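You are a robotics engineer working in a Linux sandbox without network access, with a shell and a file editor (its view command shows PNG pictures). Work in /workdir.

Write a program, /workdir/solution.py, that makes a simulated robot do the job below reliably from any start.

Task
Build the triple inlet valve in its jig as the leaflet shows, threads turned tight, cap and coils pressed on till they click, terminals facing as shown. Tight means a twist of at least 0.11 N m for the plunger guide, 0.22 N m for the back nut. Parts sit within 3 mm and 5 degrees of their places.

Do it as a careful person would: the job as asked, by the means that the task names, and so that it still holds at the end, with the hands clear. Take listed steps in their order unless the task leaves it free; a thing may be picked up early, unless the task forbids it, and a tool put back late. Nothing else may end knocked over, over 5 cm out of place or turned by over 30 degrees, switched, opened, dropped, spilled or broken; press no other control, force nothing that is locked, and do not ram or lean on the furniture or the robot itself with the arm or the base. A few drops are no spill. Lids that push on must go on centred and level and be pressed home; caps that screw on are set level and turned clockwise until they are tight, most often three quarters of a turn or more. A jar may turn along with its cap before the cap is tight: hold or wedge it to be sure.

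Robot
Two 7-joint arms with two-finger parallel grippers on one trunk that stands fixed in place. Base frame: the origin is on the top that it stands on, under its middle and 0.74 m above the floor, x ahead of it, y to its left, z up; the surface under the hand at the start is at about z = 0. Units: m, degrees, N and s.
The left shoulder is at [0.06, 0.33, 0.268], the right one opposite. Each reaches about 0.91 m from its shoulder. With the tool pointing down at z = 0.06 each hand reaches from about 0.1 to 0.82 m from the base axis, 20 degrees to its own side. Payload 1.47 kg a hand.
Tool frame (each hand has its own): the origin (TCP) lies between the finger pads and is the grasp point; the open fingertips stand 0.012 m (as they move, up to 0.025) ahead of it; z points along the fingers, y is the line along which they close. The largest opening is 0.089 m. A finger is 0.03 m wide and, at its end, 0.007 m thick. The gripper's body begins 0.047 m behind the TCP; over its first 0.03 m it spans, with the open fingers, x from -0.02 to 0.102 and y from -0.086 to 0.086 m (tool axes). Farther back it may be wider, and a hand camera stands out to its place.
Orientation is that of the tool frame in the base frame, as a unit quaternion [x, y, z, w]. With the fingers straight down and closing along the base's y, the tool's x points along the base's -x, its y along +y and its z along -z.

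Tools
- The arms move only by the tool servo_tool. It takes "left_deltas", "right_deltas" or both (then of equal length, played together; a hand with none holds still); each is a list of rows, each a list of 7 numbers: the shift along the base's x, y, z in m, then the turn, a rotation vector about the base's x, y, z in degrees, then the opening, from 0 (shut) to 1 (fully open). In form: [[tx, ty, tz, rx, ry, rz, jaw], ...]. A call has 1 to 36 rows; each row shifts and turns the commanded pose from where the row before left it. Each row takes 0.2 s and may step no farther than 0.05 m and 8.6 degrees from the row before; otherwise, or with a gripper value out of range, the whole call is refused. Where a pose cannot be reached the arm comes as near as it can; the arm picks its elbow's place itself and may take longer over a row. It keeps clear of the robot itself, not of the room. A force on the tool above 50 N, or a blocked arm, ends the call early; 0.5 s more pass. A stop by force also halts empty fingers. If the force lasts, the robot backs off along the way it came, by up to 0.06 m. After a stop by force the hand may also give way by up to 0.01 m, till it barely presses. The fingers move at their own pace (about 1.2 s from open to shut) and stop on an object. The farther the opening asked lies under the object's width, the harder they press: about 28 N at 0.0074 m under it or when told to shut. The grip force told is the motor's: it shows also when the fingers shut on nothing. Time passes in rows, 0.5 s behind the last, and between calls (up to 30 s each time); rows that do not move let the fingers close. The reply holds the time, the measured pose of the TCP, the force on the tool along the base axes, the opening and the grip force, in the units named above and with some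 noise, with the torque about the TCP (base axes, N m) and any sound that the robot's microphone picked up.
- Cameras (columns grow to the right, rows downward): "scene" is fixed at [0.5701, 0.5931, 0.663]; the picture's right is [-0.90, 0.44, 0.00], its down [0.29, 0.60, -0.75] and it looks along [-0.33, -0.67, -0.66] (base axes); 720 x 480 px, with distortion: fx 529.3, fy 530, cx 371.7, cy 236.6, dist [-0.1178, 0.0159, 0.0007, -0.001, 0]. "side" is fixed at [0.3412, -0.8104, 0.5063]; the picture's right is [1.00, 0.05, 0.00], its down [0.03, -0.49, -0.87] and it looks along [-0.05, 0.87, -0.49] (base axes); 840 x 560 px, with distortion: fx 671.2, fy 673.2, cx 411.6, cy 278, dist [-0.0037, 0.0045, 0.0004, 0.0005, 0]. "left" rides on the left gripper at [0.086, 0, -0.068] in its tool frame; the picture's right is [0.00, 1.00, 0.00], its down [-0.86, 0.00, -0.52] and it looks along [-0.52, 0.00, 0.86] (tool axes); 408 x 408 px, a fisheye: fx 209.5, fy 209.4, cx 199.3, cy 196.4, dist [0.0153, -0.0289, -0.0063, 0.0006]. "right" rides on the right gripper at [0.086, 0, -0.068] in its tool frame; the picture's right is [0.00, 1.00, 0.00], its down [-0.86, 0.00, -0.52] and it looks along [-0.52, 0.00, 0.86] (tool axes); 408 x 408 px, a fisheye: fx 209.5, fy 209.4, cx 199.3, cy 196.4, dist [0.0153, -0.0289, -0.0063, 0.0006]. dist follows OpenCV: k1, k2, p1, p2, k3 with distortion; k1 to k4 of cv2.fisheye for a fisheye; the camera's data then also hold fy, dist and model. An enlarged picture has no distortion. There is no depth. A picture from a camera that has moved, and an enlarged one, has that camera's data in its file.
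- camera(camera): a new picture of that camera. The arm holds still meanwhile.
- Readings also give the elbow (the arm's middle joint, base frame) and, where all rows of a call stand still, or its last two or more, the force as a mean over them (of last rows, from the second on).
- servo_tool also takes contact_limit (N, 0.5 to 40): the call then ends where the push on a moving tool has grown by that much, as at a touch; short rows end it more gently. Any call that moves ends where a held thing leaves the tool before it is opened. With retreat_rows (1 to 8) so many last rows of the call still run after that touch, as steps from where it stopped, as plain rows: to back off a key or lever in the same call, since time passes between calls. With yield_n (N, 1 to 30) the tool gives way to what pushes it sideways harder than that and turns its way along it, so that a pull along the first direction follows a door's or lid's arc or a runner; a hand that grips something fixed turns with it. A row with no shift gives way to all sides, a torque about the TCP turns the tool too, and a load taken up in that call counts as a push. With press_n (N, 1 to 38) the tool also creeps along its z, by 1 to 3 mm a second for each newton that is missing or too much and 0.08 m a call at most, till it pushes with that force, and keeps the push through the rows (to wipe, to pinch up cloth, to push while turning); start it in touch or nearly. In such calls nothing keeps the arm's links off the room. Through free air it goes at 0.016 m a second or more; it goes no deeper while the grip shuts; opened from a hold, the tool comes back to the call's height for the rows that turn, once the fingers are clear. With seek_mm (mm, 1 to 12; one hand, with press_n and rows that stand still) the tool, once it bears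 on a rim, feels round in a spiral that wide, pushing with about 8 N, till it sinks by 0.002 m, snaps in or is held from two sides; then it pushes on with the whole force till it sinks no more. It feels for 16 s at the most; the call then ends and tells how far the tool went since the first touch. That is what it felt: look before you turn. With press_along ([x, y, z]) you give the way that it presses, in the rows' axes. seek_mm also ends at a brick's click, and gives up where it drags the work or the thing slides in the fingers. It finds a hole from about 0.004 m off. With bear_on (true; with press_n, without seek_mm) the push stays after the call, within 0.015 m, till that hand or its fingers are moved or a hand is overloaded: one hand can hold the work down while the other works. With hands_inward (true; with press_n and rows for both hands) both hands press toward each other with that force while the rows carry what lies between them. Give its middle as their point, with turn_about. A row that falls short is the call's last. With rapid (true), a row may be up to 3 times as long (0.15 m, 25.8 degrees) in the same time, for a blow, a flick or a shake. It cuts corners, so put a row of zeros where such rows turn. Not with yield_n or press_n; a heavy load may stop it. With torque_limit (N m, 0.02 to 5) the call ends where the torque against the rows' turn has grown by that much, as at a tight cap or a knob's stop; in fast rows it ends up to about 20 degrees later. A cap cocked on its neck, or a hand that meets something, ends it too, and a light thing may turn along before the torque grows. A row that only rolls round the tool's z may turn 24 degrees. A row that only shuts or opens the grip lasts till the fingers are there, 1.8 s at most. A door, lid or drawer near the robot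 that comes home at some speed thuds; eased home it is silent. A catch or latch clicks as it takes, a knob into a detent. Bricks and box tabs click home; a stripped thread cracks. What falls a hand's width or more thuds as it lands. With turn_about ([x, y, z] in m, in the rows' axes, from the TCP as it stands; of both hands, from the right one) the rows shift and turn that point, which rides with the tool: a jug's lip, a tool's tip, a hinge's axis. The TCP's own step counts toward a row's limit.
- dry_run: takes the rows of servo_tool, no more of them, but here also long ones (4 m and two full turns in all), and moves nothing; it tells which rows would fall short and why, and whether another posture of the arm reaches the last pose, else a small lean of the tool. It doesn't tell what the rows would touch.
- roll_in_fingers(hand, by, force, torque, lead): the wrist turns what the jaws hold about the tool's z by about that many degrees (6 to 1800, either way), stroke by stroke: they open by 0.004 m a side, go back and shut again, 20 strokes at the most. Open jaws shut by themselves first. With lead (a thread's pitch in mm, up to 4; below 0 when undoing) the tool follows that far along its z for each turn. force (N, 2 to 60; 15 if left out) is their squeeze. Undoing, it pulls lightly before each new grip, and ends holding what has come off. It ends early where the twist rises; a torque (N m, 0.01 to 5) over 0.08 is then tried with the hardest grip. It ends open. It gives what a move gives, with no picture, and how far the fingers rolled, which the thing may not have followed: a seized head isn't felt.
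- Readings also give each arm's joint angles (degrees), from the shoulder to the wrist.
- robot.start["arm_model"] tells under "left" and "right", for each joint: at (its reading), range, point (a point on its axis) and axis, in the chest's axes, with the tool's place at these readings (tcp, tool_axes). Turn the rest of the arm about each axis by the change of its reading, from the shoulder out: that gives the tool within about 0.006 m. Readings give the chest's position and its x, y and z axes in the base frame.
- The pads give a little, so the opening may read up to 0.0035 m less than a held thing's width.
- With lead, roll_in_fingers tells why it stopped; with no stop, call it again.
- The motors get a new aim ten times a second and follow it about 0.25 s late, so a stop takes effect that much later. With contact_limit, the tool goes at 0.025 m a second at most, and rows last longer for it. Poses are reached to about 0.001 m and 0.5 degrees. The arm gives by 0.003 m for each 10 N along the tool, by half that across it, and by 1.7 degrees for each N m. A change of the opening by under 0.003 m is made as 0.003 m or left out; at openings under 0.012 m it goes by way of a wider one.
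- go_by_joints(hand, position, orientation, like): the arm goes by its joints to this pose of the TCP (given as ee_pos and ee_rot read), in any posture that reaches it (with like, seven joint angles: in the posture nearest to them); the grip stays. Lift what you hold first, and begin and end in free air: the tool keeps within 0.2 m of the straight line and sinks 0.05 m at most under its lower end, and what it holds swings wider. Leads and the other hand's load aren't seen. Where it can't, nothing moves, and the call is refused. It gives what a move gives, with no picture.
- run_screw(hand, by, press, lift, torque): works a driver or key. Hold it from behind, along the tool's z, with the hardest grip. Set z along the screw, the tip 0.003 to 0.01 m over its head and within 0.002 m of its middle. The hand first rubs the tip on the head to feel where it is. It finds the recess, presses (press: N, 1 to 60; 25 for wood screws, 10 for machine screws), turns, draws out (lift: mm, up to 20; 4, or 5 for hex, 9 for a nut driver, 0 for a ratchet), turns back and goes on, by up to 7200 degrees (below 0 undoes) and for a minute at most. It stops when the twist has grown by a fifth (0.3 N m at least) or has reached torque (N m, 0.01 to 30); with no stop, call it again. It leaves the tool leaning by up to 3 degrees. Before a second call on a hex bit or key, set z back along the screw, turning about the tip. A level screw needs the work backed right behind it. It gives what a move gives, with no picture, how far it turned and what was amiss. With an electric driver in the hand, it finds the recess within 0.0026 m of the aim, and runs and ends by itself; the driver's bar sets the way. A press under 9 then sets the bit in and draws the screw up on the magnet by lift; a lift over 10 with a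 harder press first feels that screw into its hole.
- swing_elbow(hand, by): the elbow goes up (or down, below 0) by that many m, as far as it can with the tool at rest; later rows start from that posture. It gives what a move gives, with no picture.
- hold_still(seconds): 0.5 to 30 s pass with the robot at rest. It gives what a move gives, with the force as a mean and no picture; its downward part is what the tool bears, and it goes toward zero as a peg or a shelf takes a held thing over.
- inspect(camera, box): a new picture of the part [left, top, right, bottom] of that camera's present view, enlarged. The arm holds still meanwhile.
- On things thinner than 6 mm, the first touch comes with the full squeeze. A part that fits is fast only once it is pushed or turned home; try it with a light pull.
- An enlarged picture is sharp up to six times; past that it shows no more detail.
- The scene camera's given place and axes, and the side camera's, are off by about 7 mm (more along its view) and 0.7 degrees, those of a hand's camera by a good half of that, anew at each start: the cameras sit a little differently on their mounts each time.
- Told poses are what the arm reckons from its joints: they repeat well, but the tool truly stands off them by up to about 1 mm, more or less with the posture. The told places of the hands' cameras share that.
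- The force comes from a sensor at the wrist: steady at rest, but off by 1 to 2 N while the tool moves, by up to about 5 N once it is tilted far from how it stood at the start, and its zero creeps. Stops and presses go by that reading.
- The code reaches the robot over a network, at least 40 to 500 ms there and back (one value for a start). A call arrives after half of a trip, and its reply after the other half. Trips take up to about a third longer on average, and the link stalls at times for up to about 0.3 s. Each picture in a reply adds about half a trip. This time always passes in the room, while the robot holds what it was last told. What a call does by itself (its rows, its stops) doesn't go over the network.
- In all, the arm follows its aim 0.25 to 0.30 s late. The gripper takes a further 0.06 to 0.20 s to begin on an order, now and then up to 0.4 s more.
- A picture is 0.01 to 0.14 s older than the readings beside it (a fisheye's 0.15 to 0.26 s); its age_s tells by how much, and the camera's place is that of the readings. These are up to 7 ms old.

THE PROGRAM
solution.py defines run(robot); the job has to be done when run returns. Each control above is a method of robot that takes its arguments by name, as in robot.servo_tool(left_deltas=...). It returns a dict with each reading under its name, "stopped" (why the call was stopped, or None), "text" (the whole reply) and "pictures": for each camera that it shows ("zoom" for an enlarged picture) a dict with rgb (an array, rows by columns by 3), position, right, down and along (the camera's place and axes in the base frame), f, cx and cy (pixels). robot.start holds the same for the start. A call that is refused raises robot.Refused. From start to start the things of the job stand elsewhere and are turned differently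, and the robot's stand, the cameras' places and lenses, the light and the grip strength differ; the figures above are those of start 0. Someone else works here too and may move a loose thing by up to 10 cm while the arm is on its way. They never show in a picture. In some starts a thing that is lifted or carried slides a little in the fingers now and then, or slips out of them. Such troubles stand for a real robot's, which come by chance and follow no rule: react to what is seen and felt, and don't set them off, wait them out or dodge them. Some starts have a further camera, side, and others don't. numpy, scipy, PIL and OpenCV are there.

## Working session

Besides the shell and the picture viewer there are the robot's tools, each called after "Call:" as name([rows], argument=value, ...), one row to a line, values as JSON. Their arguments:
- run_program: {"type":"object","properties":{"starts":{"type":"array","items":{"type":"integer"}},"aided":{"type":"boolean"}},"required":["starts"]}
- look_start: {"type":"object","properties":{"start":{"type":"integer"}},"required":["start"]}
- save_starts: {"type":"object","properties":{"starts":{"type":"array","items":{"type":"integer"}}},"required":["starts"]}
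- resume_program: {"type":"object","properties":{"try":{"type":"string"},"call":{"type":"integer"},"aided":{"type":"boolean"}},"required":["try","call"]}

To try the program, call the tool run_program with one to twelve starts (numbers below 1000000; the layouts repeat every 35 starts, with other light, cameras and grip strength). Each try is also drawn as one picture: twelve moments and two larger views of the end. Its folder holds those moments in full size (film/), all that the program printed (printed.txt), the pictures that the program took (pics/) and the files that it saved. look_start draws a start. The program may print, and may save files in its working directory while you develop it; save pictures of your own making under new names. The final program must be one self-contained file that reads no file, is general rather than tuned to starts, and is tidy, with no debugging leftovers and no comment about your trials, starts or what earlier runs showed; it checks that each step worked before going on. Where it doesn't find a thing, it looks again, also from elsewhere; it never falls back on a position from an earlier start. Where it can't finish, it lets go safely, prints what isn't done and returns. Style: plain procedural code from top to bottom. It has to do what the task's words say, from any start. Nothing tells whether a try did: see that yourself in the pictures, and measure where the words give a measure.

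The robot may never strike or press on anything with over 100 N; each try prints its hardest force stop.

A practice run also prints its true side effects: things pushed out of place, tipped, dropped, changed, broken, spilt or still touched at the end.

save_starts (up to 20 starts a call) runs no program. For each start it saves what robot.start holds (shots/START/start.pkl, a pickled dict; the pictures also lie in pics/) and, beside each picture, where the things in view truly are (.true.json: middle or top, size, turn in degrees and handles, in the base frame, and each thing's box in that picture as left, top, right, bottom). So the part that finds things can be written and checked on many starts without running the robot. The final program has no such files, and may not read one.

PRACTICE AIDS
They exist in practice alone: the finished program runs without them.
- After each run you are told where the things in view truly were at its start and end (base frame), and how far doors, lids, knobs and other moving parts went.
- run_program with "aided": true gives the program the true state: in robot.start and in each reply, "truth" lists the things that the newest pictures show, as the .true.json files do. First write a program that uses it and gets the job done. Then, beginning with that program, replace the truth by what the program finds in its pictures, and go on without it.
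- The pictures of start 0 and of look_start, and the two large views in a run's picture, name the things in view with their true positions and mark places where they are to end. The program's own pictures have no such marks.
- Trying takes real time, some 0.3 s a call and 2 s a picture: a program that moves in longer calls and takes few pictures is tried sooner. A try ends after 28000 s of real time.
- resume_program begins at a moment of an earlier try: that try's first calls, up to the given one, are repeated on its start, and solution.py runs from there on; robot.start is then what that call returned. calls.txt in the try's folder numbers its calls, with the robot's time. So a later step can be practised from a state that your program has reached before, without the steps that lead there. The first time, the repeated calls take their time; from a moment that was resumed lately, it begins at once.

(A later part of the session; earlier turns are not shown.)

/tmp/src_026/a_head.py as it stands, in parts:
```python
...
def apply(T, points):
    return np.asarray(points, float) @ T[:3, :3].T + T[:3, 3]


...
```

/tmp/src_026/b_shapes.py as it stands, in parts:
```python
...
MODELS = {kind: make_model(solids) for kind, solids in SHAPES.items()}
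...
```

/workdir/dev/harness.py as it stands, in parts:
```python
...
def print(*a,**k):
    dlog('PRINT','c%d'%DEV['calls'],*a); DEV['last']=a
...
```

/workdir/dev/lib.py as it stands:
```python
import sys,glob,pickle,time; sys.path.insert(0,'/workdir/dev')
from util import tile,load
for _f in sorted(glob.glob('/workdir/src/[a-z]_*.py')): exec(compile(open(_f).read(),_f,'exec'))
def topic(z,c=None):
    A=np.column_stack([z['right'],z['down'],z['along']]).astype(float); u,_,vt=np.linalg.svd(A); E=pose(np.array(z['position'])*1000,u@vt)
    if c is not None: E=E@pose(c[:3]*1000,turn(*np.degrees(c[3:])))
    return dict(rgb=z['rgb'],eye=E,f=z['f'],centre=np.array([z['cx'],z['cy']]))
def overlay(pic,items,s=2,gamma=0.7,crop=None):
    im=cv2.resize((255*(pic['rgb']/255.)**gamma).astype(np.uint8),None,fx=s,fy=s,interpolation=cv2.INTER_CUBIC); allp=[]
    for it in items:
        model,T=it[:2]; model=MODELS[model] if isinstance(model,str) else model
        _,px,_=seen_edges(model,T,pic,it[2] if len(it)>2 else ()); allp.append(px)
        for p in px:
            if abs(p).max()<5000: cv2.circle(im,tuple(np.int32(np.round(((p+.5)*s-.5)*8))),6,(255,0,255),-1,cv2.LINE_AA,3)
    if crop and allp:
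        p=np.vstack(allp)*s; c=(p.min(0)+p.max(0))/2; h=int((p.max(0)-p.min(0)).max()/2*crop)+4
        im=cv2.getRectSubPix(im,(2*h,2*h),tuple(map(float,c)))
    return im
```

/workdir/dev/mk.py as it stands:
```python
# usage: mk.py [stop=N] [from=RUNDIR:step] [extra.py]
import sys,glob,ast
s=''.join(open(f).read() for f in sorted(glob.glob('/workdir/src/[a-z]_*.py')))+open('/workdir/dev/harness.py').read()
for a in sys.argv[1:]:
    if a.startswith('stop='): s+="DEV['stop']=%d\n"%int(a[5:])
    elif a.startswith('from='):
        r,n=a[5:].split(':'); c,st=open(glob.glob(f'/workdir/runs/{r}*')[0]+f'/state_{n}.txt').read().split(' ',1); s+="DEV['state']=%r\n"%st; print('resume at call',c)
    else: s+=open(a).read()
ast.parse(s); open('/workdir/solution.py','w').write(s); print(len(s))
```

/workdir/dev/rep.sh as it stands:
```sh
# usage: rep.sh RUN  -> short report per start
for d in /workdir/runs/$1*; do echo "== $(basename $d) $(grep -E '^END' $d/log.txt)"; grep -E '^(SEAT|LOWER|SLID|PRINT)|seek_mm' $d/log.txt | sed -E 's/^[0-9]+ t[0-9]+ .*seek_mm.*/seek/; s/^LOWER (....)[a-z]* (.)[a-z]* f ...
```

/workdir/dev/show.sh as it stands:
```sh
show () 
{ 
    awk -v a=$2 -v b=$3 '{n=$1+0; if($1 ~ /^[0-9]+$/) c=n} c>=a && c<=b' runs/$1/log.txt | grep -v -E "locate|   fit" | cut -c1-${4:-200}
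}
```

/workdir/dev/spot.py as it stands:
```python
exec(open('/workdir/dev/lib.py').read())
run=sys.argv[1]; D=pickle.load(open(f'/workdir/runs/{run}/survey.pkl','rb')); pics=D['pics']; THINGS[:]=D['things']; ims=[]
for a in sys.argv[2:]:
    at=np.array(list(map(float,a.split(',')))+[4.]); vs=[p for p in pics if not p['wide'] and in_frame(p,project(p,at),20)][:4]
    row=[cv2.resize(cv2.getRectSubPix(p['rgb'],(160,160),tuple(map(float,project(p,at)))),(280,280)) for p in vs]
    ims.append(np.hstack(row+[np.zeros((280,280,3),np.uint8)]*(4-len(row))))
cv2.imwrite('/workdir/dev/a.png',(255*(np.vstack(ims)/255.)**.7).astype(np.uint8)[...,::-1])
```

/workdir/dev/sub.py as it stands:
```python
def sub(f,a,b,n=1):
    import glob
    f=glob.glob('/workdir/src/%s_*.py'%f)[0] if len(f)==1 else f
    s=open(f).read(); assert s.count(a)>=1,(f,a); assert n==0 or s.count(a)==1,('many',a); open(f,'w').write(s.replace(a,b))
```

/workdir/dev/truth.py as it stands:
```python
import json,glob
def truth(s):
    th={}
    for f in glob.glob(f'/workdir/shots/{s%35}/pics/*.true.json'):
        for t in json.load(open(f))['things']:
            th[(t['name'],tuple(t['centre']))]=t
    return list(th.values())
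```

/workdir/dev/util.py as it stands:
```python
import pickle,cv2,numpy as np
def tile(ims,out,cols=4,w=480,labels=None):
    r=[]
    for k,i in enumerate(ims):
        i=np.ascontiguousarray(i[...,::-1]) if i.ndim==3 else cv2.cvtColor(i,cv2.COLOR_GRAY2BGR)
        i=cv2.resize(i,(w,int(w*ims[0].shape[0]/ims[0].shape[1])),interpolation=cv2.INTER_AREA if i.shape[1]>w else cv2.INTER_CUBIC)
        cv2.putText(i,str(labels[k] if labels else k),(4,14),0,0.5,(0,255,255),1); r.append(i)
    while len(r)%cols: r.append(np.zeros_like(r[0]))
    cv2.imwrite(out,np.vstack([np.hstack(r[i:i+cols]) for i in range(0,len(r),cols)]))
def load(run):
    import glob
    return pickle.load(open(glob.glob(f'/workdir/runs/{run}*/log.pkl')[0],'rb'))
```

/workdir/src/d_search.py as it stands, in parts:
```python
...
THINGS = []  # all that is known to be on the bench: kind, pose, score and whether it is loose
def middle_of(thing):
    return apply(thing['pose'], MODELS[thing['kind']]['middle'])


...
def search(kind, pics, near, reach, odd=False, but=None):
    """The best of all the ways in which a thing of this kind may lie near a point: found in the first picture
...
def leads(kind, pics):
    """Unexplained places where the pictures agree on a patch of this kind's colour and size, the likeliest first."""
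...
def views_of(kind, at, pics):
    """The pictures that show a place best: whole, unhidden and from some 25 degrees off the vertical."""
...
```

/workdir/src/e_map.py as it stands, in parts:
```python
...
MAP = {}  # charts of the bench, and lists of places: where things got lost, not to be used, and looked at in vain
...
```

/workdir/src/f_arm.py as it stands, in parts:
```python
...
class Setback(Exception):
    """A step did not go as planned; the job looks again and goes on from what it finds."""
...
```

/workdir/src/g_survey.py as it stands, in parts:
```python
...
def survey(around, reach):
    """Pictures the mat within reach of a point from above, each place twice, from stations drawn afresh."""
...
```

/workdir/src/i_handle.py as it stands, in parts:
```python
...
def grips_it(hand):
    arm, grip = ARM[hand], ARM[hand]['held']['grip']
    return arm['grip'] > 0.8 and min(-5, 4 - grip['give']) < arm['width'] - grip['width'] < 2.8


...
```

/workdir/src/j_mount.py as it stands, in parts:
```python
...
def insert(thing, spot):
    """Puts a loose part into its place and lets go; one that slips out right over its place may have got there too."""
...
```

View /workdir/dev/a.png

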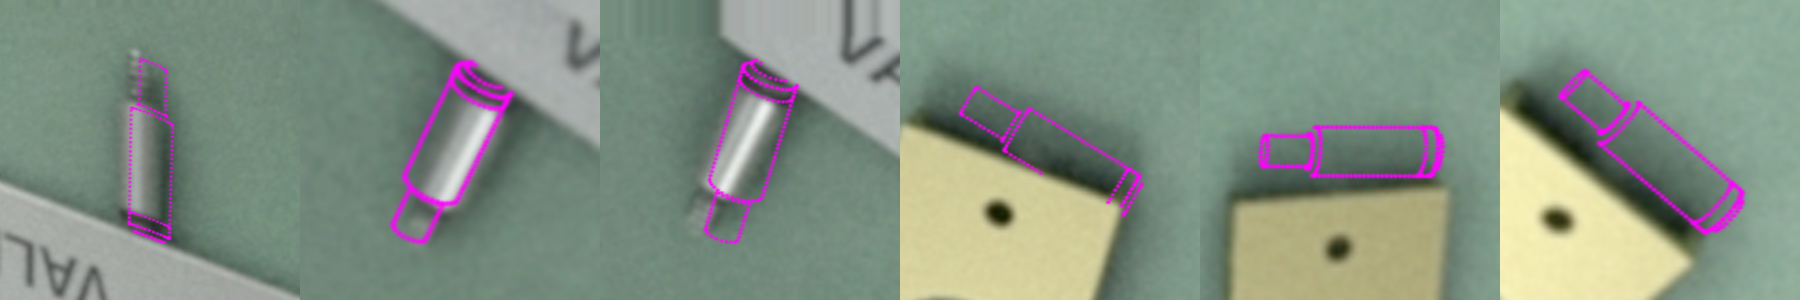

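```bash
cd /workdir; cat > /tmp/ed3.py <<'EOF'
import sys; sys.path.insert(0,'/workdir/dev')
from sub import sub
sub('i',"""    if not grips_it(hand):
        raise Setback('the fingers did not close on""","""    if not grips_it(hand):
        MAP['empty'].append((thing['kind'], middle_of(thing)))
        raise Setback('the fingers did not close on""")
EOF
python3 /tmp/ed3.py; python3 dev/mk.py
cat > dev/plset.py <<'EOF'
exec(open('/workdir/dev/lib.py').read())
import os
for run in sys.argv[1:]:
    if os.path.exists(f'runs/{run}/plset.pkl'): continue
    D=pickle.load(open(f'/workdir/runs/{run}/survey.pkl','rb')); pics=[p for p in D['pics'] if not p['wide']]; THINGS[:]=[t for t in D['things'] if t['kind']!='plunger']
    MAP.update(D['map']); MAP['empty']=[]; out=[]
    for rank,at in enumerate(leads('plunger',pics)[:36]):
        vs=views_of('plunger',at,pics)
        if vs:
            s,T=search('plunger',vs,at,12)
            if s>0.47:
                m=apply(T,MODELS['plunger']['middle']); crops=[]
                for p in vs:
                    crops.append({k:p[k] for k in ('rgb','f','centre','tool','eye','width','wide')})
                out.append(dict(rank=rank,score=s,T=T,views=crops))
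    pickle.dump(dict(things=list(THINGS),found=[t for t in D['things'] if t['kind']=='plunger'],c=out),open(f'runs/{run}/plset.pkl','wb'))
    print(run,[(c['rank'],round(c['score'],2)) for c in out],flush=True)
EOF
nohup python3 dev/plset.py 026_start12 026_start11 026_start17 026_start33 026_start9 > /tmp/plset.txt 2>&1 &
```

```text
85435
```

Call:
run_program(starts=[11,33,1,8,30,22], aided=true)

```text
start 11: the program ran to its end; ended at 2713 s after 1497 calls; force stops 0; side effects: none; picture: runs/028_start11/film.png
truly, at the start (base frame, m): triple valve body middle [0.173, 0.083, 0.031], turned -179.0 degrees; valve diaphragm middle [0.413, 0.158, 0.007], turned -40.0 degrees; valve plunger middle [0.164, 0.311, 0.015], turned 135.0 degrees; valve diaphragm middle [0.104, -0.149, 0.007], turned -7.0 degrees; valve plunger middle [0.226, -0.031, 0.015], turned -96.0 degrees; valve diaphragm middle [0.144, 0.217, 0.007], turned -144.0 degrees; valve plunger middle [0.09, -0.028, 0.015], turned -63.0 degrees; valve bracket middle [0.364, -0.159, 0.005], turned 89.0 degrees; flow limiter middle [0.371, -0.247, 0.006], turned -71.0 degrees; basket filter middle [0.197, -0.099, 0.012], turned -54.0 degrees; plunger guide middle [0.178, 0.41, 0.015], turned 134.0 degrees; valve coil middle [0.197, -0.174, 0.013], turned -145.0 degrees; plunger guide middle [0.501, 0.261, 0.015], turned -171.0 degrees; valve coil middle [0.117, -0.246, 0.013], turned -17.0 degrees; plunger guide middle [0.231, 0.325, 0.015], turned -67.0 degrees; valve coil middle [0.289, -0.179, 0.013], turned -43.0 degrees
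truly, at the end (base frame, m): triple valve body middle [0.333, 0.0, 0.039], turned -90.0 degrees; valve diaphragm middle [0.305, -0.049, 0.051], turned -40.0 degrees; valve plunger middle [0.459, -0.224, 0.004], turned 168.0 degrees; valve diaphragm middle [0.305, 0.001, 0.051], turned 51.0 degrees; valve plunger middle [0.305, -0.049, 0.065], turned -110.0 degrees; valve diaphragm middle [0.305, 0.05, 0.051], turned -158.0 degrees; valve plunger middle [0.305, 0.001, 0.065], turned -57.0 degrees; valve bracket middle [0.361, 0.001, 0.05], turned 89.0 degrees; flow limiter middle [0.36, 0.001, 0.05], turned -32.0 degrees; basket filter middle [0.36, 0.0, 0.067], turned -29.0 degrees; plunger guide middle [0.178, 0.41, 0.015], turned 134.0 degrees; valve coil middle [0.197, -0.174, 0.013], turned -145.0 degrees; plunger guide middle [0.501, 0.261, 0.015], turned -171.0 degrees; valve coil middle [0.117, -0.246, 0.013], turned -17.0 degrees; plunger guide middle [0.231, 0.325, 0.015], turned -67.0 degrees; valve coil middle [0.289, -0.179, 0.013], turned -43.0 degrees
Not done: plunger, plunger, guide, guide, guide, coil, coil, coil.

start 33: the program ran to its end; ended at 1825 s after 1133 calls; force stops 0; side effects: none; picture: runs/028_start33/film.png
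truly, at the start (base frame, m): triple valve body middle [0.001, 0.511, 0.031], turned 74.0 degrees; valve diaphragm middle [0.172, 0.292, 0.007], turned 50.0 degrees; valve plunger middle [0.399, 0.451, 0.015], turned 79.0 degrees; valve diaphragm middle [0.145, 0.194, 0.007], turned 5.0 degrees; valve plunger middle [0.115, 0.508, 0.015], turned -176.0 degrees; valve diaphragm middle [0.317, 0.176, 0.007], turned 144.0 degrees; valve plunger middle [0.373, 0.661, 0.015], turned 124.0 degrees; valve bracket middle [0.326, -0.094, 0.005], turned -97.0 degrees; flow limiter middle [0.253, 0.04, 0.006], turned -175.0 degrees; basket filter middle [0.06, 0.246, 0.012], turned -15.0 degrees; plunger guide middle [0.331, 0.516, 0.015], turned -112.0 degrees; valve coil middle [0.141, -0.086, 0.013], turned 86.0 degrees; plunger guide middle [0.112, 0.642, 0.015], turned 174.0 degrees; valve coil middle [0.223, 0.297, 0.013], turned -157.0 degrees; plunger guide middle [0.388, 0.61, 0.015], turned -70.0 degrees; valve coil middle [0.366, 0.004, 0.013], turned 116.0 degrees
truly, at the end (base frame, m): triple valve body middle [0.333, 0.3, 0.039], turned -90.0 degrees; valve diaphragm middle [0.306, 0.3, 0.051], turned -168.0 degrees; valve plunger middle [0.305, 0.25, 0.065], turned 35.0 degrees; valve diaphragm middle [0.306, 0.35, 0.051], turned 43.0 degrees; valve plunger middle [0.306, 0.3, 0.065], turned 114.0 degrees; valve diaphragm middle [0.305, 0.25, 0.051], turned 161.0 degrees; valve bracket middle [0.361, 0.301, 0.05], turned -90.0 degrees; flow limiter middle [0.361, 0.3, 0.05], turned -123.0 degrees; basket filter middle [0.361, 0.3, 0.067], turned 176.0 degrees; plunger guide middle [0.305, 0.25, 0.066], turned -117.0 degrees; valve coil middle [0.299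, 0.35, 0.073], turned -90.0 degrees; plunger guide middle [0.306, 0.35, 0.066], turned -103.0 degrees; valve coil middle [0.298, 0.25, 0.073], turned -90.0 degrees; plunger guide middle [0.305, 0.3, 0.066], turned 106.0 degrees; valve coil middle [0.299, 0.3, 0.073], turned -90.0 degrees; back nut middle [0.36, 0.3, 0.058], turned 47.0 degrees
The valve is built.

start 1: the program ran to its end; ended at 1804 s after 1109 calls; force stops 0; side effects: none; picture: runs/028_start1/film.png
truly, at the start (base frame, m): triple valve body middle [0.23, 0.09, 0.031], turned -175.0 degrees; valve diaphragm middle [0.287, 0.282, 0.007], turned -178.0 degrees; valve plunger middle [0.271, 0.478, 0.015], turned 103.0 degrees; valve diaphragm middle [0.371, 0.395, 0.007], turned -163.0 degrees; valve plunger middle [0.329, 0.276, 0.015], turned -145.0 degrees; valve diaphragm middle [0.156, 0.458, 0.007], turned 13.0 degrees; valve plunger middle [0.391, 0.463, 0.015], turned -170.0 degrees; valve bracket middle [0.289, 0.005, 0.005], turned -3.0 degrees; flow limiter middle [0.171, -0.028, 0.006], turned 145.0 degrees; basket filter middle [0.188, 0.255, 0.012], turned -101.0 degrees; plunger guide middle [0.195, 0.205, 0.015], turned 161.0 degrees; valve coil middle [0.253, -0.226, 0.013], turned 122.0 degrees; plunger guide middle [0.101, 0.197, 0.015], turned -43.0 degrees; valve coil middle [0.099, -0.008, 0.013], turned 9.0 degrees; plunger guide middle [0.157, 0.397, 0.015], turned 103.0 degrees; valve coil middle [0.382, -0.019, 0.013], turned 114.0 degrees
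truly, at the end (base frame, m): triple valve body middle [0.383, 0.15, 0.039], turned -90.0 degrees; valve diaphragm middle [0.355, 0.1, 0.051], turned 158.0 degrees; valve plunger middle [0.355, 0.199, 0.065], turned 90.0 degrees; valve diaphragm middle [0.355, 0.15, 0.051], turned 156.0 degrees; valve plunger middle [0.356, 0.1, 0.065], turned -168.0 degrees; valve diaphragm middle [0.355, 0.199, 0.051], turned 11.0 degrees; valve plunger middle [0.356, 0.149, 0.065], turned 145.0 degrees; valve bracket middle [0.411, 0.15, 0.05], turned -90.0 degrees; flow limiter middle [0.411, 0.15, 0.05], turned 160.0 degrees; basket filter middle [0.41, 0.15, 0.067], turned -83.0 degrees; plunger guide middle [0.355, 0.1, 0.066], turned -55.0 degrees; valve coil middle [0.349, 0.15, 0.073], turned -91.0 degrees; plunger guide middle [0.355, 0.15, 0.066], turned -17.0 degrees; valve coil middle [0.099, -0.008, 0.013], turned 9.0 degrees; plunger guide middle [0.355, 0.2, 0.066], turned 119.0 degrees; valve coil middle [0.349, 0.1, 0.073], turned -91.0 degrees
Not done: coil.

start 8: the program ran to its end; ended at 1786 s after 1182 calls; force stops 0; side effects: none; picture: runs/028_start8/film.png
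truly, at the start (base frame, m): triple valve body middle [0.25, 0.185, 0.031], turned -37.0 degrees; valve diaphragm middle [0.391, 0.419, 0.007], turned -56.0 degrees; valve plunger middle [0.12, 0.409, 0.015], turned -101.0 degrees; valve diaphragm middle [0.237, 0.595, 0.007], turned -78.0 degrees; valve plunger middle [0.166, 0.432, 0.015], turned 46.0 degrees; valve diaphragm middle [0.184, 0.364, 0.007], turned 88.0 degrees; valve plunger middle [0.138, 0.264, 0.015], turned -57.0 degrees; valve bracket middle [0.315, 0.011, 0.005], turned -179.0 degrees; flow limiter middle [0.178, 0.085, 0.006], turned -105.0 degrees; basket filter middle [0.406, -0.099, 0.012], turned 41.0 degrees; plunger guide middle [0.394, 0.627, 0.015], turned -118.0 degrees; valve coil middle [0.076, -0.09, 0.013], turned 99.0 degrees; plunger guide middle [0.288, 0.555, 0.015], turned -87.0 degrees; valve coil middle [0.117, 0.093, 0.013], turned 161.0 degrees; plunger guide middle [0.24, 0.302, 0.015], turned 166.0 degrees; valve coil middle [0.004, 0.097, 0.013], turned 68.0 degrees
truly, at the end (base frame, m): triple valve body middle [0.383, 0.249, 0.039], turned -90.0 degrees; valve diaphragm middle [0.356, 0.199, 0.051], turned -105.0 degrees; valve plunger middle [0.356, 0.3, 0.065], turned -71.0 degrees; valve diaphragm middle [0.356, 0.3, 0.051], turned -106.0 degrees; valve plunger middle [0.356, 0.249, 0.065], turned 11.0 degrees; valve diaphragm middle [0.356, 0.249, 0.051], turned 166.0 degrees; valve plunger middle [0.356, 0.199, 0.065], turned -58.0 degrees; valve bracket middle [0.41, 0.249, 0.05], turned 90.0 degrees; flow limiter middle [0.411, 0.25, 0.05], turned -74.0 degrees; basket filter middle [0.41, 0.25, 0.067], turned 68.0 degrees; plunger guide middle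 [0.355, 0.299, 0.066], turned -116.0 degrees; valve coil middle [0.349, 0.299, 0.073], turned -89.0 degrees; plunger guide middle [0.355, 0.249, 0.066], turned -125.0 degrees; valve coil middle [0.349, 0.199, 0.073], turned -90.0 degrees; plunger guide middle [0.355, 0.199, 0.066], turned 175.0 degrees; valve coil middle [0.349, 0.25, 0.073], turned -90.0 degrees
The valve is built.

start 30: the program ran to its end; ended at 2548 s after 1846 calls; force stops 0; side effects: none; picture: runs/028_start30/film.png
truly, at the start (base frame, m): triple valve body middle [0.272, 0.031, 0.031], turned -83.0 degrees; valve diaphragm middle [0.137, 0.206, 0.007], turned 18.0 degrees; valve plunger middle [0.308, 0.201, 0.004], turned -170.0 degrees; valve diaphragm middle [0.208, 0.335, 0.007], turned 46.0 degrees; valve plunger middle [0.21, 0.221, 0.015], turned -78.0 degrees; valve diaphragm middle [0.261, 0.211, 0.007], turned 28.0 degrees; valve plunger middle [0.231, 0.285, 0.015], turned 9.0 degrees; valve bracket middle [0.31, -0.192, 0.005], turned -115.0 degrees; flow limiter middle [0.128, -0.104, 0.006], turned 19.0 degrees; basket filter middle [0.315, -0.275, 0.012], turned -94.0 degrees; plunger guide middle [0.192, 0.407, 0.015], turned -16.0 degrees; valve coil middle [0.221, -0.335, 0.013], turned -80.0 degrees; plunger guide middle [0.134, 0.073, 0.015], turned 28.0 degrees; valve coil middle [0.087, -0.171, 0.013], turned -152.0 degrees; plunger guide middle [0.444, 0.289, 0.015], turned 60.0 degrees; valve coil middle [0.419, -0.145, 0.013], turned 169.0 degrees
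truly, at the end (base frame, m): triple valve body middle [0.383, 0.05, 0.039], turned -90.0 degrees; valve diaphragm middle [0.355, 0.05, 0.051], turned 36.0 degrees; valve plunger middle [0.462, 0.557, 0.004], turned -174.0 degrees; valve diaphragm middle [0.355, 0.1, 0.051], turned -136.0 degrees; valve plunger middle [0.356, 0.001, 0.065], turned -108.0 degrees; valve diaphragm middle [0.356, 0.0, 0.051], turned 16.0 degrees; valve plunger middle [0.355, 0.05, 0.065], turned -21.0 degrees; valve bracket middle [0.41, 0.051, 0.05], turned -90.0 degrees; flow limiter middle [0.41, 0.05, 0.05], turned 60.0 degrees; basket filter middle [0.41, 0.05, 0.067], turned -49.0 degrees; plunger guide middle [0.192, 0.407, 0.015], turned -16.0 degrees; valve coil middle [0.221, -0.335, 0.013], turned -80.0 degrees; plunger guide middle [0.134, 0.073, 0.015], turned 28.0 degrees; valve coil middle [0.087, -0.171, 0.013], turned -152.0 degrees; plunger guide middle [0.494, 0.35, 0.012], turned 11.0 degrees; valve coil middle [0.419, -0.145, 0.013], turned 169.0 degrees
Not done: plunger, guide, guide, guide, coil, coil, coil.

start 22: the program ran to its end; ended at 991 s after 751 calls; force stops 0; side effects: none; picture: runs/028_start22/film.png
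truly, at the start (base frame, m): triple valve body middle [0.156, -0.044, 0.031], turned -87.0 degrees; valve diaphragm middle [0.251, 0.007, 0.007], turned 102.0 degrees; valve plunger middle [0.183, 0.182, 0.015], turned 115.0 degrees; valve diaphragm middle [0.335, 0.155, 0.007], turned -48.0 degrees; valve plunger middle [0.385, -0.019, 0.021], turned -99.0 degrees; valve diaphragm middle [0.385, 0.214, 0.007], turned -160.0 degrees; valve plunger middle [0.273, 0.048, 0.015], turned -158.0 degrees; valve bracket middle [0.417, -0.189, 0.005], turned -37.0 degrees; flow limiter middle [0.334, -0.175, 0.006], turned -84.0 degrees; basket filter middle [0.216, -0.365, 0.012], turned -159.0 degrees; plunger guide middle [0.427, 0.277, 0.015], turned -32.0 degrees; valve coil middle [0.077, -0.209, 0.013], turned -75.0 degrees; plunger guide middle [0.184, 0.361, 0.015], turned -85.0 degrees; valve coil middle [0.437, -0.291, 0.013], turned 167.0 degrees; plunger guide middle [0.064, 0.1, 0.015], turned -42.0 degrees; valve coil middle [0.198, -0.154, 0.013], turned 111.0 degrees
truly, at the end (base frame, m): triple valve body middle [0.382, 0.0, 0.039], turned -90.0 degrees; valve diaphragm middle [0.354, -0.049, 0.051], turned 96.0 degrees; valve plunger middle [0.355, 0.001, 0.065], turned 84.0 degrees; valve diaphragm middle [0.355, 0.001, 0.051], turned -66.0 degrees; valve plunger middle [0.385, -0.019, 0.021], turned -99.0 degrees; valve diaphragm middle [0.355, 0.05, 0.051], turned 167.0 degrees; valve plunger middle [0.354, -0.049, 0.065], turned -173.0 degrees; valve bracket middle [0.41, 0.001, 0.05], turned 89.0 degrees; flow limiter middle [0.41, 0.0, 0.05], turned -57.0 degrees; basket filter middle [0.409, 0.0, 0.067], turned -178.0 degrees; plunger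 guide middle [0.427, 0.277, 0.015], turned -32.0 degrees; valve coil middle [0.077, -0.209, 0.013], turned -75.0 degrees; plunger guide middle [0.184, 0.361, 0.015], turned -85.0 degrees; valve coil middle [0.437, -0.291, 0.013], turned 167.0 degrees; plunger guide middle [0.064, 0.1, 0.015], turned -42.0 degrees; valve coil middle [0.198, -0.154, 0.013], turned 111.0 degrees
Not done: plunger, guide, guide, guide, coil, coil, coil.
```

```bash
cd /workdir; sed -i 's/sed -E /sed -E -e "s\/Setback with the [a-z]*: \/\/; s\/PRINT \/\/" -e /' dev/rep.sh; sh dev/rep.sh 028 2600; head -16 /tmp/top.txt | cut -c1-100; cat /tmp/plset.txt
```

```text
== 028_start1 END t1804 cpu 122 mem 506
c226 survey 90 pics  missing [] body l 7.9 (0.0 .60) brac l 36.9 (0.5/-0deg .81) nuts r 51.5 (5.0 .62) (-0.8 .58) limi l 58.2 (-0.3 .55) filt l 55.0 (-0.4 .68) caps l 57.4 (-0.3 .87) diap l 35.9 (-0.3 .79) (-0.4 .78) diap l 36.0 (0.0 .76) (0.1 .77) diap l 36.1 (0.4 .76) (0.4 .74) plun l 41.6 (1.1 .55) plun l 41.2 (-1.3 .56) c712 the left hand did not arrive: stopped in row 17 (left hand): the held thing left the tool; the commanded pose is now the measured one. c733 survey 10 pics ['plunger'] missing [] plun l 41.0 (-1.9 .60) guid l 38.1 (4.5 .70) (0.4 .70) guid l 38.4 (4.2 .68) (0.3 .67) SLID guide [-0.1  0.  -1. ] [ 0.  -0.4 -0. ] guid l 38.1 (4.3 .69) (0.1 .71) SLID coil [-1.9 -0.   1.5] [ 0.  -1.4 -0. ] coil r 52.6 (-0.6/-1deg .58) c1057 no hand can get at the coil. coil r 54.1 (-0.6/-1deg .60) c1090 no hand can get at the coil. c1092 no hand can get at the coil. c1094 no hand can get at the coil. c1096 no hand can get at the coil. c1098 no hand can get at the coil. c1100 no hand can get at the coil. c1102 no hand can get at the coil. c1104 no hand can get at the coil. c1109 Not done: coil.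 

== 028_start11 END t2712 cpu 127 mem 495
c235 survey 95 pics  missing [] body r 8.4 (0.5 .71) brac r 37.3 (-0.0/-0deg .75) nuts r 51.2 (5.0 .80) (-0.6 .75) limi r 57.3 (0.5 .69) filt l 55.3 (-0.1 .82) caps r 56.0 (-0.1 .89) diap l 36.3 (-0.0 .79) (-0.1 .79) c497 the diaphragm is not where it was seen. c528 survey 10 pics ['diaphragm'] missing [] diap l 36.2 (-0.7 .78) (-0.7 .78) diap r 36.0 (-0.1 .77) (-0.1 .79) plun r 41.5 (-0.5 .53) plun r 41.4 (2.5 .56) c692 the plunger does not go home. c700 the plunger is not where it was seen. c728 survey 10 pics ['plunger'] missing [] c728 no hand can get at the plunger. c775 the plunger did not go into its place. SLID plunger [ 1.  -0.1  0.5] [-0.   0.1  0. ] c949 the plunger could not be brought into a good grip. c1127 the plunger could not be brought into a good grip. c1308 the plunger could not be brought into a good grip. c1493 the plunger could not be brought into a good grip. c1497 Not done: plunger, plunger, guide, guide, guide, coil, coil, coil. 

== 028_start22 END t991 cpu 80 mem 495
c234 survey 100 pics  missing [] body l 7.8 (-0.2 .61) c278 the fingers did not close on the bracket. c300 survey 10 pics ['bracket'] missing [] brac r 37.0 (0.4/-0deg .79) nuts r 50.8 (5.0 .74) (-0.2 .74) limi r 58.4 (-0.1 .70) c428 the arm cannot come down to the filter. filt r 55.5 (-0.7 .79) caps r 55.9 (0.1 .90) diap r 34.6 (-0.6 .78) (-0.6 .78) diap l 36.2 (-0.4 .78) (-0.5 .78) diap l 36.8 (4.7 .66) (-0.4 .79) plun r 40.7 (-0.2 .60) plun r 41.2 (-1.3 .58) c730 no hand can get at the plunger. c732 no hand can get at the plunger. c734 no hand can get at the plunger. c736 no hand can get at the plunger. c738 no hand can get at the plunger. c740 no hand can get at the plunger. c742 no hand can get at the plunger. c744 no hand can get at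 the plunger. c751 Not done: plunger, guide, guide, guide, coil, coil, coil. 

== 028_start30 END t2548 cpu 178 mem 498
c236 survey 105 pics  missing [] body l 8.4 (-0.0 .60) brac r 37.6 (0.7/0deg .75) nuts r 51.4 (5.1 .75) (-0.5 .73) limi l 57.8 (0.4 .63) filt r 55.1 (0.5 .70) caps r 57.6 (0.3 .85) diap l 36.5 (-0.4 .80) (-0.4 .80) diap l 36.1 (0.9 .80) (0.8 .79) diap r 36.1 (0.3 .78) (0.3 .78) c804 the plunger could not be brought into a good grip. plun r 41.5 (-1.0 .58) plun l 41.1 (-0.4 .51) c1049 the plunger could not be brought into a good grip. c1219 the plunger could not be brought into a good grip. SLID plunger [-1.8  0.   0.4] [ 0.  -0.5  0. ] c1395 the plunger could not be brought into a good grip. c1586 the plunger could not be brought into a good grip. c1752 the fingers met something on their way to the plunger. c1773 survey 10 pics ['plunger'] missing [] c1791 the fingers did not close on the plunger. c1813 survey 10 pics ['plunger'] missing [] c1840 no hand can get at the plunger. c1842 no hand can get at the plunger. c1846 Not done: plunger, guide, guide, guide, coil, coil, coil. 

== 028_start33 END t1825 cpu 108 mem 475
c205 survey 85 pics  missing [] SLID body [-0.  -0.   0.5] [0.  1.3 0. ] body r 8.2 (0.1 .67) brac l 37.1 (0.9/0deg .74) c305 the fingers did not close on the nut. c327 survey 10 pics ['nut'] missing [] nuts l 51.2 (4.8 .77) (-0.6 .75) limi l 57.9 (0.8 .63) filt l 55.5 (0.4 .83) caps l 56.9 (-0.1 .87) diap l 37.0 (-0.6 .78) (-0.8 .78) diap l 36.1 (-0.8 .79) (-0.6 .77) diap l 34.6 (0.8 .78) (1.0 .78) plun l 40.4 (1.2 .60) plun l 41.3 (-2.0 .56) plun l 40.8 (-1.3 .63) guid l 38.1 (4.5 .70) (0.6 .70) guid l 38.1 (4.5 .74) (0.8 .75) guid l 37.6 (4.5 .75) (0.7 .74) SLID coil [-1.4  0.2  1.4] [-0.  -1.4 -0. ] coil r 52.6 (-0.2/0deg .61) SLID coil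 [-1.2 -0.   1. ] [-0.  -0.2 -0. ] coil l 52.5 (-0.7/0deg .75) c1066 the coil did not come up. c1094 survey 10 pics ['coil'] missing [] SLID coil [-1.6 -0.1  1.2] [ 0.  -0.4  0. ] coil l 52.5 (-0.6/0deg .75) c1133 The valve is built. 

== 028_start8 END t1786 cpu 130 mem 484
c212 survey 85 pics  missing [] body l 8.0 (0.1 .59) brac l 37.1 (0.6/-0deg .73) nuts l 51.5 (4.6 .77) (-0.6 .75) limi l 57.9 (1.1 .59) filt l 55.5 (0.8 .74) caps l 57.5 (-0.0 .87) diap l 36.3 (0.3 .74) (0.2 .75) diap l 36.1 (-0.3 .72) (-0.1 .71) diap l 34.9 (0.4 .77) (0.4 .76) plun l 41.3 (0.3 .60) c618 the left hand did not arrive: stopped in row 17 (left hand): the held thing left the tool; the commanded pose is now the measured one. c641 survey 10 pics ['plunger'] missing [] plun l 41.1 (-1.5 .58) plun l 41.7 (0.3 .60) guid l 38.0 (4.2 .69) (0.3 .70) guid l 38.3 (4.8 .69) (0.3 .67) guid l 38.1 (4.3 .70) (-0.0 .70) coil r 54.2 (-0.0/1deg .61) SLID coil [-1.7  0.   1.3] [-0.  -0.4 -0. ] coil r 52.6 (-0.6/0deg .74) c1113 the left hand did not arrive: stopped in row 23 (left hand): the held thing left the tool; the commanded pose is now the measured one. c1138 survey 10 pics ['coil'] missing [] SLID coil [-1.2 -0.1  1. ] [ 0.   0.1 -0. ] coil l 52.4 (-0.5/1deg .73) c1182 The valve is built. 

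18:39:09
Mem:            3984         375        3371          13         466        3609
    1 root      10 -10   65936  13448   9888 S   0.0   0.3   1:01.04 process_a+
    2 root      20   0       0      0      0 S   0.0   0.0   0:00.00 kthreadd
    3 root      20   0       0      0      0 S   0.0   0.0   0:00.00 pool_work+
    4 root       0 -20       0      0      0 I   0.0   0.0   0:00.00 kworker/R+
    5 root       0 -20       0      0      0 I   0.0   0.0   0:00.00 kworker/R+
18:43:10
Mem:            3984        1919        1662          13         634        2065
 5596 agent     20   0   19160  15592   8788 S   4.9   0.4   0:00.86 python3.13
 5605 agent     20   0  706688 314756  58712 S   4.9   7.7   0:08.83 python3.13
    1 root      10 -10   74068  20064   9888 S   0.0   0.5   1:03.62 process_a+
    2 root      20   0       0      0      0 S   0.0   0.0   0:00.01 kthreadd
    3 root      20   0       0      0      0 S   0.0   0.0   0:00.00 pool_work+
18:47:10
Mem:            3984        2921         495          13         803        1063
026_start12 [(0, np.float64(0.64)), (1, np.float64(0.61)), (3, np.float64(0.52)), (4, np.float64(0.52)), (5, np.float64(0.58)), (6, np.float64(0.59)), (7, np.float64(0.5)), (8, np.float64(0.56)), (9, np.float64(0.54)), (10, np.float64(0.55)), (12, np.float64(0.53)), (13, np.float64(0.52)), (14, np.float64(0.57)), (15, np.float64(0.58)), (17, np.float64(0.55)), (20, np.float64(0.57)), (22, np.float64(0.5)), (25, np.float64(0.51)), (28, np.float64(0.48)), (29, np.float64(0.49)), (30, np.float64(0.53)), (31, np.float64(0.53)), (33, np.float64(0.5)), (34, np.float64(0.51)), (35, np.float64(0.53))]
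026_start11 [(0, np.float64(0.63)), (1, np.float64(0.63)), (2, np.float64(0.56)), (3, np.float64(0.62)), (4, np.float64(0.5)), (5, np.float64(0.6)), (6, np.float64(0.56)), (7, np.float64(0.5)), (8, np.float64(0.59)), (10, np.float64(0.53)), (11, np.float64(0.59)), (12, np.float64(0.52)), (14, np.float64(0.53)), (16, np.float64(0.6)), (18, np.float64(0.59)), (19, np.float64(0.5)), (20, np.float64(0.47)), (21, np.float64(0.47)), (22, np.float64(0.48)), (24, np.float64(0.58)), (26, np.float64(0.51)), (27, np.float64(0.51)), (28, np.float64(0.53)), (29, np.float64(0.56)), (30, np.float64(0.52)), (31, np.float64(0.52)), (32, np.float64(0.55)), (33, np.float64(0.56))]
026_start17 [(0, np.float64(0.65)), (1, np.float64(0.7)), (2, np.float64(0.57)), (3, np.float64(0.62)), (4, np.float64(0.57)), (5, np.float64(0.58)), (6, np.float64(0.57)), (8, np.float64(0.58)), (9, np.float64(0.54)), (10, np.float64(0.49)), (11, np.float64(0.53)), (12, np.float64(0.53)), (13, np.float64(0.54)), (14, np.float64(0.47)), (15, np.float64(0.52)), (16, np.float64(0.52)), (19, np.float64(0.53)), (20, np.float64(0.53)), (21, np.float64(0.5)), (23, np.float64(0.51)), (25, np.float64(0.53)), (26, np.float64(0.48)), (27, np.float64(0.53)), (28, np.float64(0.62)), (29, np.float64(0.49)), (30, np.float64(0.56)), (31, np.float64(0.57)), (32, np.float64(0.55)), (33, np.float64(0.49))]
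026_start33 [(0, np.float64(0.69)), (1, np.float64(0.54)), (2, np.float64(0.57)), (3, np.float64(0.6)), (4, np.float64(0.54)), (5, np.float64(0.48)), (6, np.float64(0.49)), (7, np.float64(0.6)), (8, np.float64(0.55)), (9, np.float64(0.5)), (11, np.float64(0.5)), (12, np.float64(0.5)), (14, np.float64(0.67)), (15, np.float64(0.5)), (17, np.float64(0.5)), (18, np.float64(0.5)), (19, np.float64(0.57)), (20, np.float64(0.54)), (22, np.float64(0.47)), (23, np.float64(0.53)), (26, np.float64(0.5)), (28, np.float64(0.54)), (29, np.float64(0.51)), (31, np.float64(0.57)), (34, np.float64(0.51))]
026_start9 [(0, np.float64(0.67)), (1, np.float64(0.67)), (3, np.float64(0.56)), (4, np.float64(0.49)), (5, np.float64(0.49)), (6, np.float64(0.54)), (7, np.float64(0.58)), (8, np.float64(0.6)), (9, np.float64(0.74)), (10, np.float64(0.52)), (11, np.float64(0.49)), (12, np.float64(0.53)), (13, np.float64(0.58)), (14, np.float64(0.56)), (15, np.float64(0.61)), (16, np.float64(0.52)), (17, np.float64(0.54)), (18, np.float64(0.54)), (19, np.float64(0.5)), (20, np.float64(0.58)), (22, np.float64(0.53)), (23, np.float64(0.54)), (24, np.float64(0.59)), (25, np.float64(0.51)), (27, np.float64(0.49)), (28, np.float64(0.53)), (29, np.float64(0.54)), (30, np.float64(0.61)), (31, np.float64(0.49)), (32, np.float64(0.55)), (33, np.float64(0.5))]
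```

```bash
cd /workdir; pkill -f "top -b" ; pkill -f "sleep 240"; . dev/show.sh; grep -n "=== step 9" runs/028_start30/log.txt; grep -E "^PLAN plunger" runs/028_start30/log.txt | head -14; show 028_start30 618 665 150 | grep -v dry_run
```

```text
646:=== step 9 ('plunger', (0, -50.0)) call 616 cpu 82
PLAN plunger none of 20 x 108 cpu 0.1
PLAN plunger [308. 202.   4.] up 0.00 left w 8 [-27. 277.  27. -53.   0.] gap 165 -> up 0.00 cpu 0.1
PLAN plunger none of 34 x 108 cpu 0.3
PLAN plunger [228.  12.   4.] up 0.00 right w 8 [ 64. 385.  27. -16.   0.] gap 230 -> up 0.00 cpu 0.1
PLAN plunger none of 34 x 108 cpu 0.3
PLAN plunger [232. 120.   4.] up 0.00 right w 8 [ 69. 485.  27. -33.   0.] gap 135 -> up 0.00 cpu 0.0
PLAN plunger none of 38 x 108 cpu 0.4
PLAN plunger [ 316. -136.    4.] up 0.00 left w 8 [-61. 528.  27. -19.   0.] gap 203 -> up 0.00 cpu 0.1
PLAN plunger none of 39 x 108 cpu 0.3
PLAN plunger [216. -92.   4.] up 0.00 left w 8 [-70. 446.  27.  13.  -0.] gap 163 -> up 0.00 cpu 0.0
PLAN plunger none of 16 x 108 cpu 0.3
PLAN plunger [144. -32.   4.] up 0.00 right w 8 [  75.  311.   27. -106.    0.] gap 180 -> up 0.00 cpu 0.1
PLAN plunger none of 39 x 108 cpu 0.2
PLAN plunger [ 432. -256.    4.] up 0.00 right w 8 [ 12. 378.  27. -70.  -0.] gap 250 -> up 0.00 cpu 0.0
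618 t928 servo r 36  [391.2 -433.1 277.6] F -0 0 0.1 w70.0 g0 j -7 73 -28  
619 t931 servo r 13  [257.7 -527.8 328.4] F -0 -0 0.0 w70.0 g0 j -15 88 -28  
620 t932 swing r 0 by=0.3 [258.0 -527.9 327.9] F -0 0 -0.2 w70.0 g0 j -12 86 -31 right hand out of reach, approached as far as the arm can: row 1 
621 t933 servo r 3  [257.9 -527.8 330.2] F -0 -0 -0.1 w70.0 g0 j -12 87 -31  
PLAN plunger [308. 202.   4.] up 0.00 left w 8 [-27. 277.  27. -53.   0.] gap 165 -> up 0.00 cpu 0.1
624 t935 servo l 2  [258.2 528.1 331.3] F 0 0 0.4 w55.1 g0 j -3 86 -42  
626 t940 servo l 24  [307.0 205.9 82.7] F 0 0 0.6 w55.1 g0 j 16 38 -64  
629 t943 servo l 2  [307.1 205.8 82.7] F 0 0 0.5 w22.4 g0 j 16 38 -64  
630 t944 servo l 3  [306.8 204.9 52.0] F 0 0 0.4 w22.4 g0 j 14 29 -64  
631 t946 servo l 7 conta=5 [306.8 205.3 26.9] F 0 0 0.6 w22.4 g0 j 11 22 -62  
632 t948 servo l 2  [306.7 205.5 26.9] F 0 0 0.6 w7.9 g28 j 12 21 -63  
634 t949 servo l 4  [306.8 205.3 81.3] F 0 -0 0.4 w7.9 g28 j 16 37 -66  
637 t954 servo l 17  [230.2 14.9 82.5] F 1 0 0.4 w7.9 g28 j 8 36 -75  
639 t955 servo l 3  [230.8 15.2 42.0] F 0 0 0.1 w7.9 g28 j -2 26 -67  
640 t957 servo l 6 conta=3 [230.7 14.9 26.7] F 0 0 1.0 w7.9 g27 j -8 24 -64 stopped in row 6 (left hand): TOUCH 
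641 t959 servo l 2  [230.7 14.9 26.7] F 0 0 0.5 w13.9 g0 j -8 24 -64  
642 t960 servo l 4  [230.7 14.7 81.9] F 1 -0 0.7 w13.9 g0 j 9 35 -76  
PLAN plunger none of 34 x 108 cpu 0.3
644 t969 servo l 36  [269.6 518.7 330.4] F 1 0 0.6 w13.9 g0 j -3 85 -42  
645 t970 servo l 1  [257.9 528.1 329.8] F 1 0 0.5 w13.9 g0 j -4 85 -40  
PLAN plunger [228.  12.   4.] up 0.00 right w 8 [ 64. 385.  27. -16.   0.] gap 230 -> up 0.00 cpu 0.1
648 t972 servo r 2  [257.9 -527.9 330.2] F -0 0 -0.2 w54.8 g0 j -12 87 -31  
650 t980 servo r 36  [275.4 -20.6 109.0] F -0 -0 -0.1 w54.8 g0 j 6 41 6  
651 t982 servo r 7  [230.9 14.9 83.4] F -1 0 -0.1 w54.8 g0 j 2 36 14  
654 t984 servo r 2  [231.0 14.9 83.4] F -0 0 -0.1 w22.1 g0 j 2 36 14  
655 t985 servo r 3  [230.2 14.7 52.4] F -1 -0 -0.3 w22.1 g0 j -5 30 18  
656 t987 servo r 7 conta=5 [230.7 14.2 27.2] F -1 0 -0.2 w22.1 g0 j -13 26 24  
657 t988 servo r 2  [230.8 14.2 27.2] F -0 -0 0.3 w7.9 g28 j -12 26 23  
659 t990 servo r 4  [230.3 14.6 82.1] F -0 -0 -0.6 w7.9 g28 j 2 36 12  
662 t994 servo r 12  [235.4 122.2 81.9] F -1 -0 0.1 w7.9 g28 j -15 42 43  
664 t995 servo r 3  [235.3 122.5 42.4] F -0 -0 -0.4 w7.9 g28 j -20 37 47  
665 t997 servo r 6 conta=3 [235.7 122.4 27.4] F -0 -0 0.1 w7.9 g28 j -22 35 48 stopped in row 6 (right hand): TOUCH 
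```

```bash
cd /workdir; . dev/show.sh; grep -E "^PLAN" runs/028_start22/log.txt | head -6;  grep ^survey runs/028_start22/log.txt | head -1| grep -o "('\(plunger\|jig\|bracket\)[^)]*)"; show 028_start22 268 282 150 | grep -v dry_run;  grep -E "fit 27[0-9]|fit 30[0-9]" runs/028_start22/log.txt | head -5; grep ^survey runs/028_start22/log.txt | sed -n 2p| grep -o "('bracket[^)]*)"; show 028_start33 296 306 150 | grep -v dry_run; grep ^survey runs/028_start33/log.txt | head -2| grep -o "('nut[^)]*)"; python3 dev/spot.py 028_start22 385,-19; python3 - <<'EOF'
import sys; sys.path.insert(0,'dev')
from truth import truth
for s in range(35):
    for t in truth(s):
        z=t['centre'][2]*1000; n=t['name']
        exp={'triple valve body':31,'valve diaphragm':7,'valve plunger':15,'valve bracket':5,'flow limiter':6,'basket filter':12,'plunger guide':15,'valve coil':13,'back nut':5}.get(n)
        if exp is None or abs(z-exp)>1.6: print(s,n,[round(c*1000) for c in t['centre']])
EOF
```

```text
PLAN body [156. -45.  31.] up 1.00 left w 29.8 [-72. 393.  53.  75.   0.] gap 190 -> up 1.00 cpu 0.0
PLAN bracket [ 417. -190.    5.] up 1.00 right w 36 [ 21. 383.  27. -59.   0.] gap 266 -> up 1.00 cpu 0.0
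PLAN bracket [ 473. -223.    5.] up 1.00 right w 36 [ 15. 427.  27. -49.   0.] gap 318 -> up 1.00 cpu 0.0
PLAN nut [ 325. -233.    5.] up 1.00 right w 37.4 [ 20. 282.  27.  -5.  -0.] gap 187 -> up 1.00 cpu 0.1
PLAN limiter [ 334. -175.    6.] up 1.00 right w 18 [ 30. 315.  31. -15.  -0.] gap 220 -> up 1.00 cpu 0.0
PLAN filter [ 216. -365.   12.] up 1.00 left w 18 [-77. 712.  33.  17.   0.] gap 52 -> up 1.00 cpu 0.1
('jig', 0.67, [378.0, -0.0])
('bracket', 0.86, [417.0, -190.0])
('plunger', 0.66, [274.0, 48.0])
('plunger', 0.63, [184.0, 182.0])
('plunger', 0.58, [122.0, -342.0])
PLAN bracket [ 417. -190.    5.] up 1.00 right w 36 [ 21. 383.  27. -59.   0.] gap 266 -> up 1.00 cpu 0.0
270 t332 servo r 2  [257.9 -528.7 328.0] F 0 -0 -1.0 w60.7 g0 j -6 85 -38  
272 t338 servo r 29  [416.4 -189.3 80.5] F -0 -0 -0.4 w60.7 g0 j 2 35 57  
275 t340 servo r 2  [416.4 -189.3 80.5] F -0 -0 -0.4 w49.9 g0 j 2 35 57  
276 t341 servo r 2  [416.8 -189.0 51.4] F 0 0 -0.6 w49.9 g0 j -7 30 64  
277 t343 servo r 6 conta=5 [416.8 -189.0 26.0] F -0 -0 -0.5 w49.9 g0 j -13 25 68  
278 t344 servo r 2  [416.7 -189.0 26.0] F 0 -0 -0.5 w26.9 g0 j -13 25 68  
PRINT c278 Setback with the bracket: the fingers did not close on the bracket.
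279 t346 servo l 2  [257.7 528.2 330.4] F 0 -0 0.2 w70.4 g0 j -25 93 -15  
280 t346 servo r 2  [416.8 -189.0 26.0] F 0 -0 -0.4 w26.9 g0 j -13 25 68  
281 t348 servo r 2  [416.7 -189.1 25.9] F 0 0 -0.6 w42.1 g0 j -13 25 68  
282 t350 servo r 6  [416.9 -188.3 80.9] F -0 0 -0.8 w42.1 g0 j 2 35 57  
   fit 273 bracket share 0.74 moved [-0.23  1.13 -0.  ] [-0.  -0.  -0.1] [ 417.1 -188.8    0. ]
   fit 273 limiter share 0.75 moved [-0.24  0.    0.  ] [0. 0. 0.] [ 333.8 -174.9    0. ]
   fit 306 bracket share 0.72 moved [ 0.04 -0.09  0.  ] [-0. -0. -0.] [ 473.1 -222.9    0. ]
('bracket', 0.8, [473.0, -223.0])
PLAN nut [133.  -4.   5.] up 1.00 right w 37.4 [ 72. 389.  28. -27. -15.] gap 236 -> up 1.00 cpu 0.1
297 t429 servo r 2  [323.0 -234.1 329.5] F 0 1 -0.3 w62.3 g0 j -4 85 24  
299 t435 servo r 24  [133.1 -3.1 82.9] F 0 1 0.0 w62.3 g0 j 10 51 22  
302 t437 servo r 2  [133.2 -3.1 82.9] F 0 1 0.0 w51.2 g0 j 10 51 22  
303 t438 servo r 2  [133.9 -3.6 52.9] F 0 1 -0.4 w51.2 g0 j 9 46 22  
304 t440 servo r 6 conta=5 [133.8 -3.5 27.2] F 0 1 -0.2 w51.2 g0 j 6 41 23  
305 t441 servo r 2  [133.5 -3.1 28.0] F -1 2 2.1 w28.5 g0 j 6 41 23  
PRINT c305 Setback with the nut: the fingers did not close on the nut.
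306 t442 servo l 2  [258.1 528.4 329.2] F 0 -0 0.2 w70.4 g0 j -4 85 -41  
('nut', 0.78, [133.0, -4.0])
('nut', 0.84, [223.0, -25.0])
9 valve plunger [419, 46, 21]
12 valve plunger [299, -106, 4]
16 plunger guide [465, 24, 12]
20 valve plunger [378, 67, 21]
20 valve plunger [399, 139, 21]
22 valve plunger [385, -19, 21]
23 valve plunger [354, 49, 21]
26 valve plunger [335, 178, 21]
27 valve plunger [324, 194, 21]
27 valve plunger [343, 170, 21]
30 valve plunger [308, 201, 4]
```

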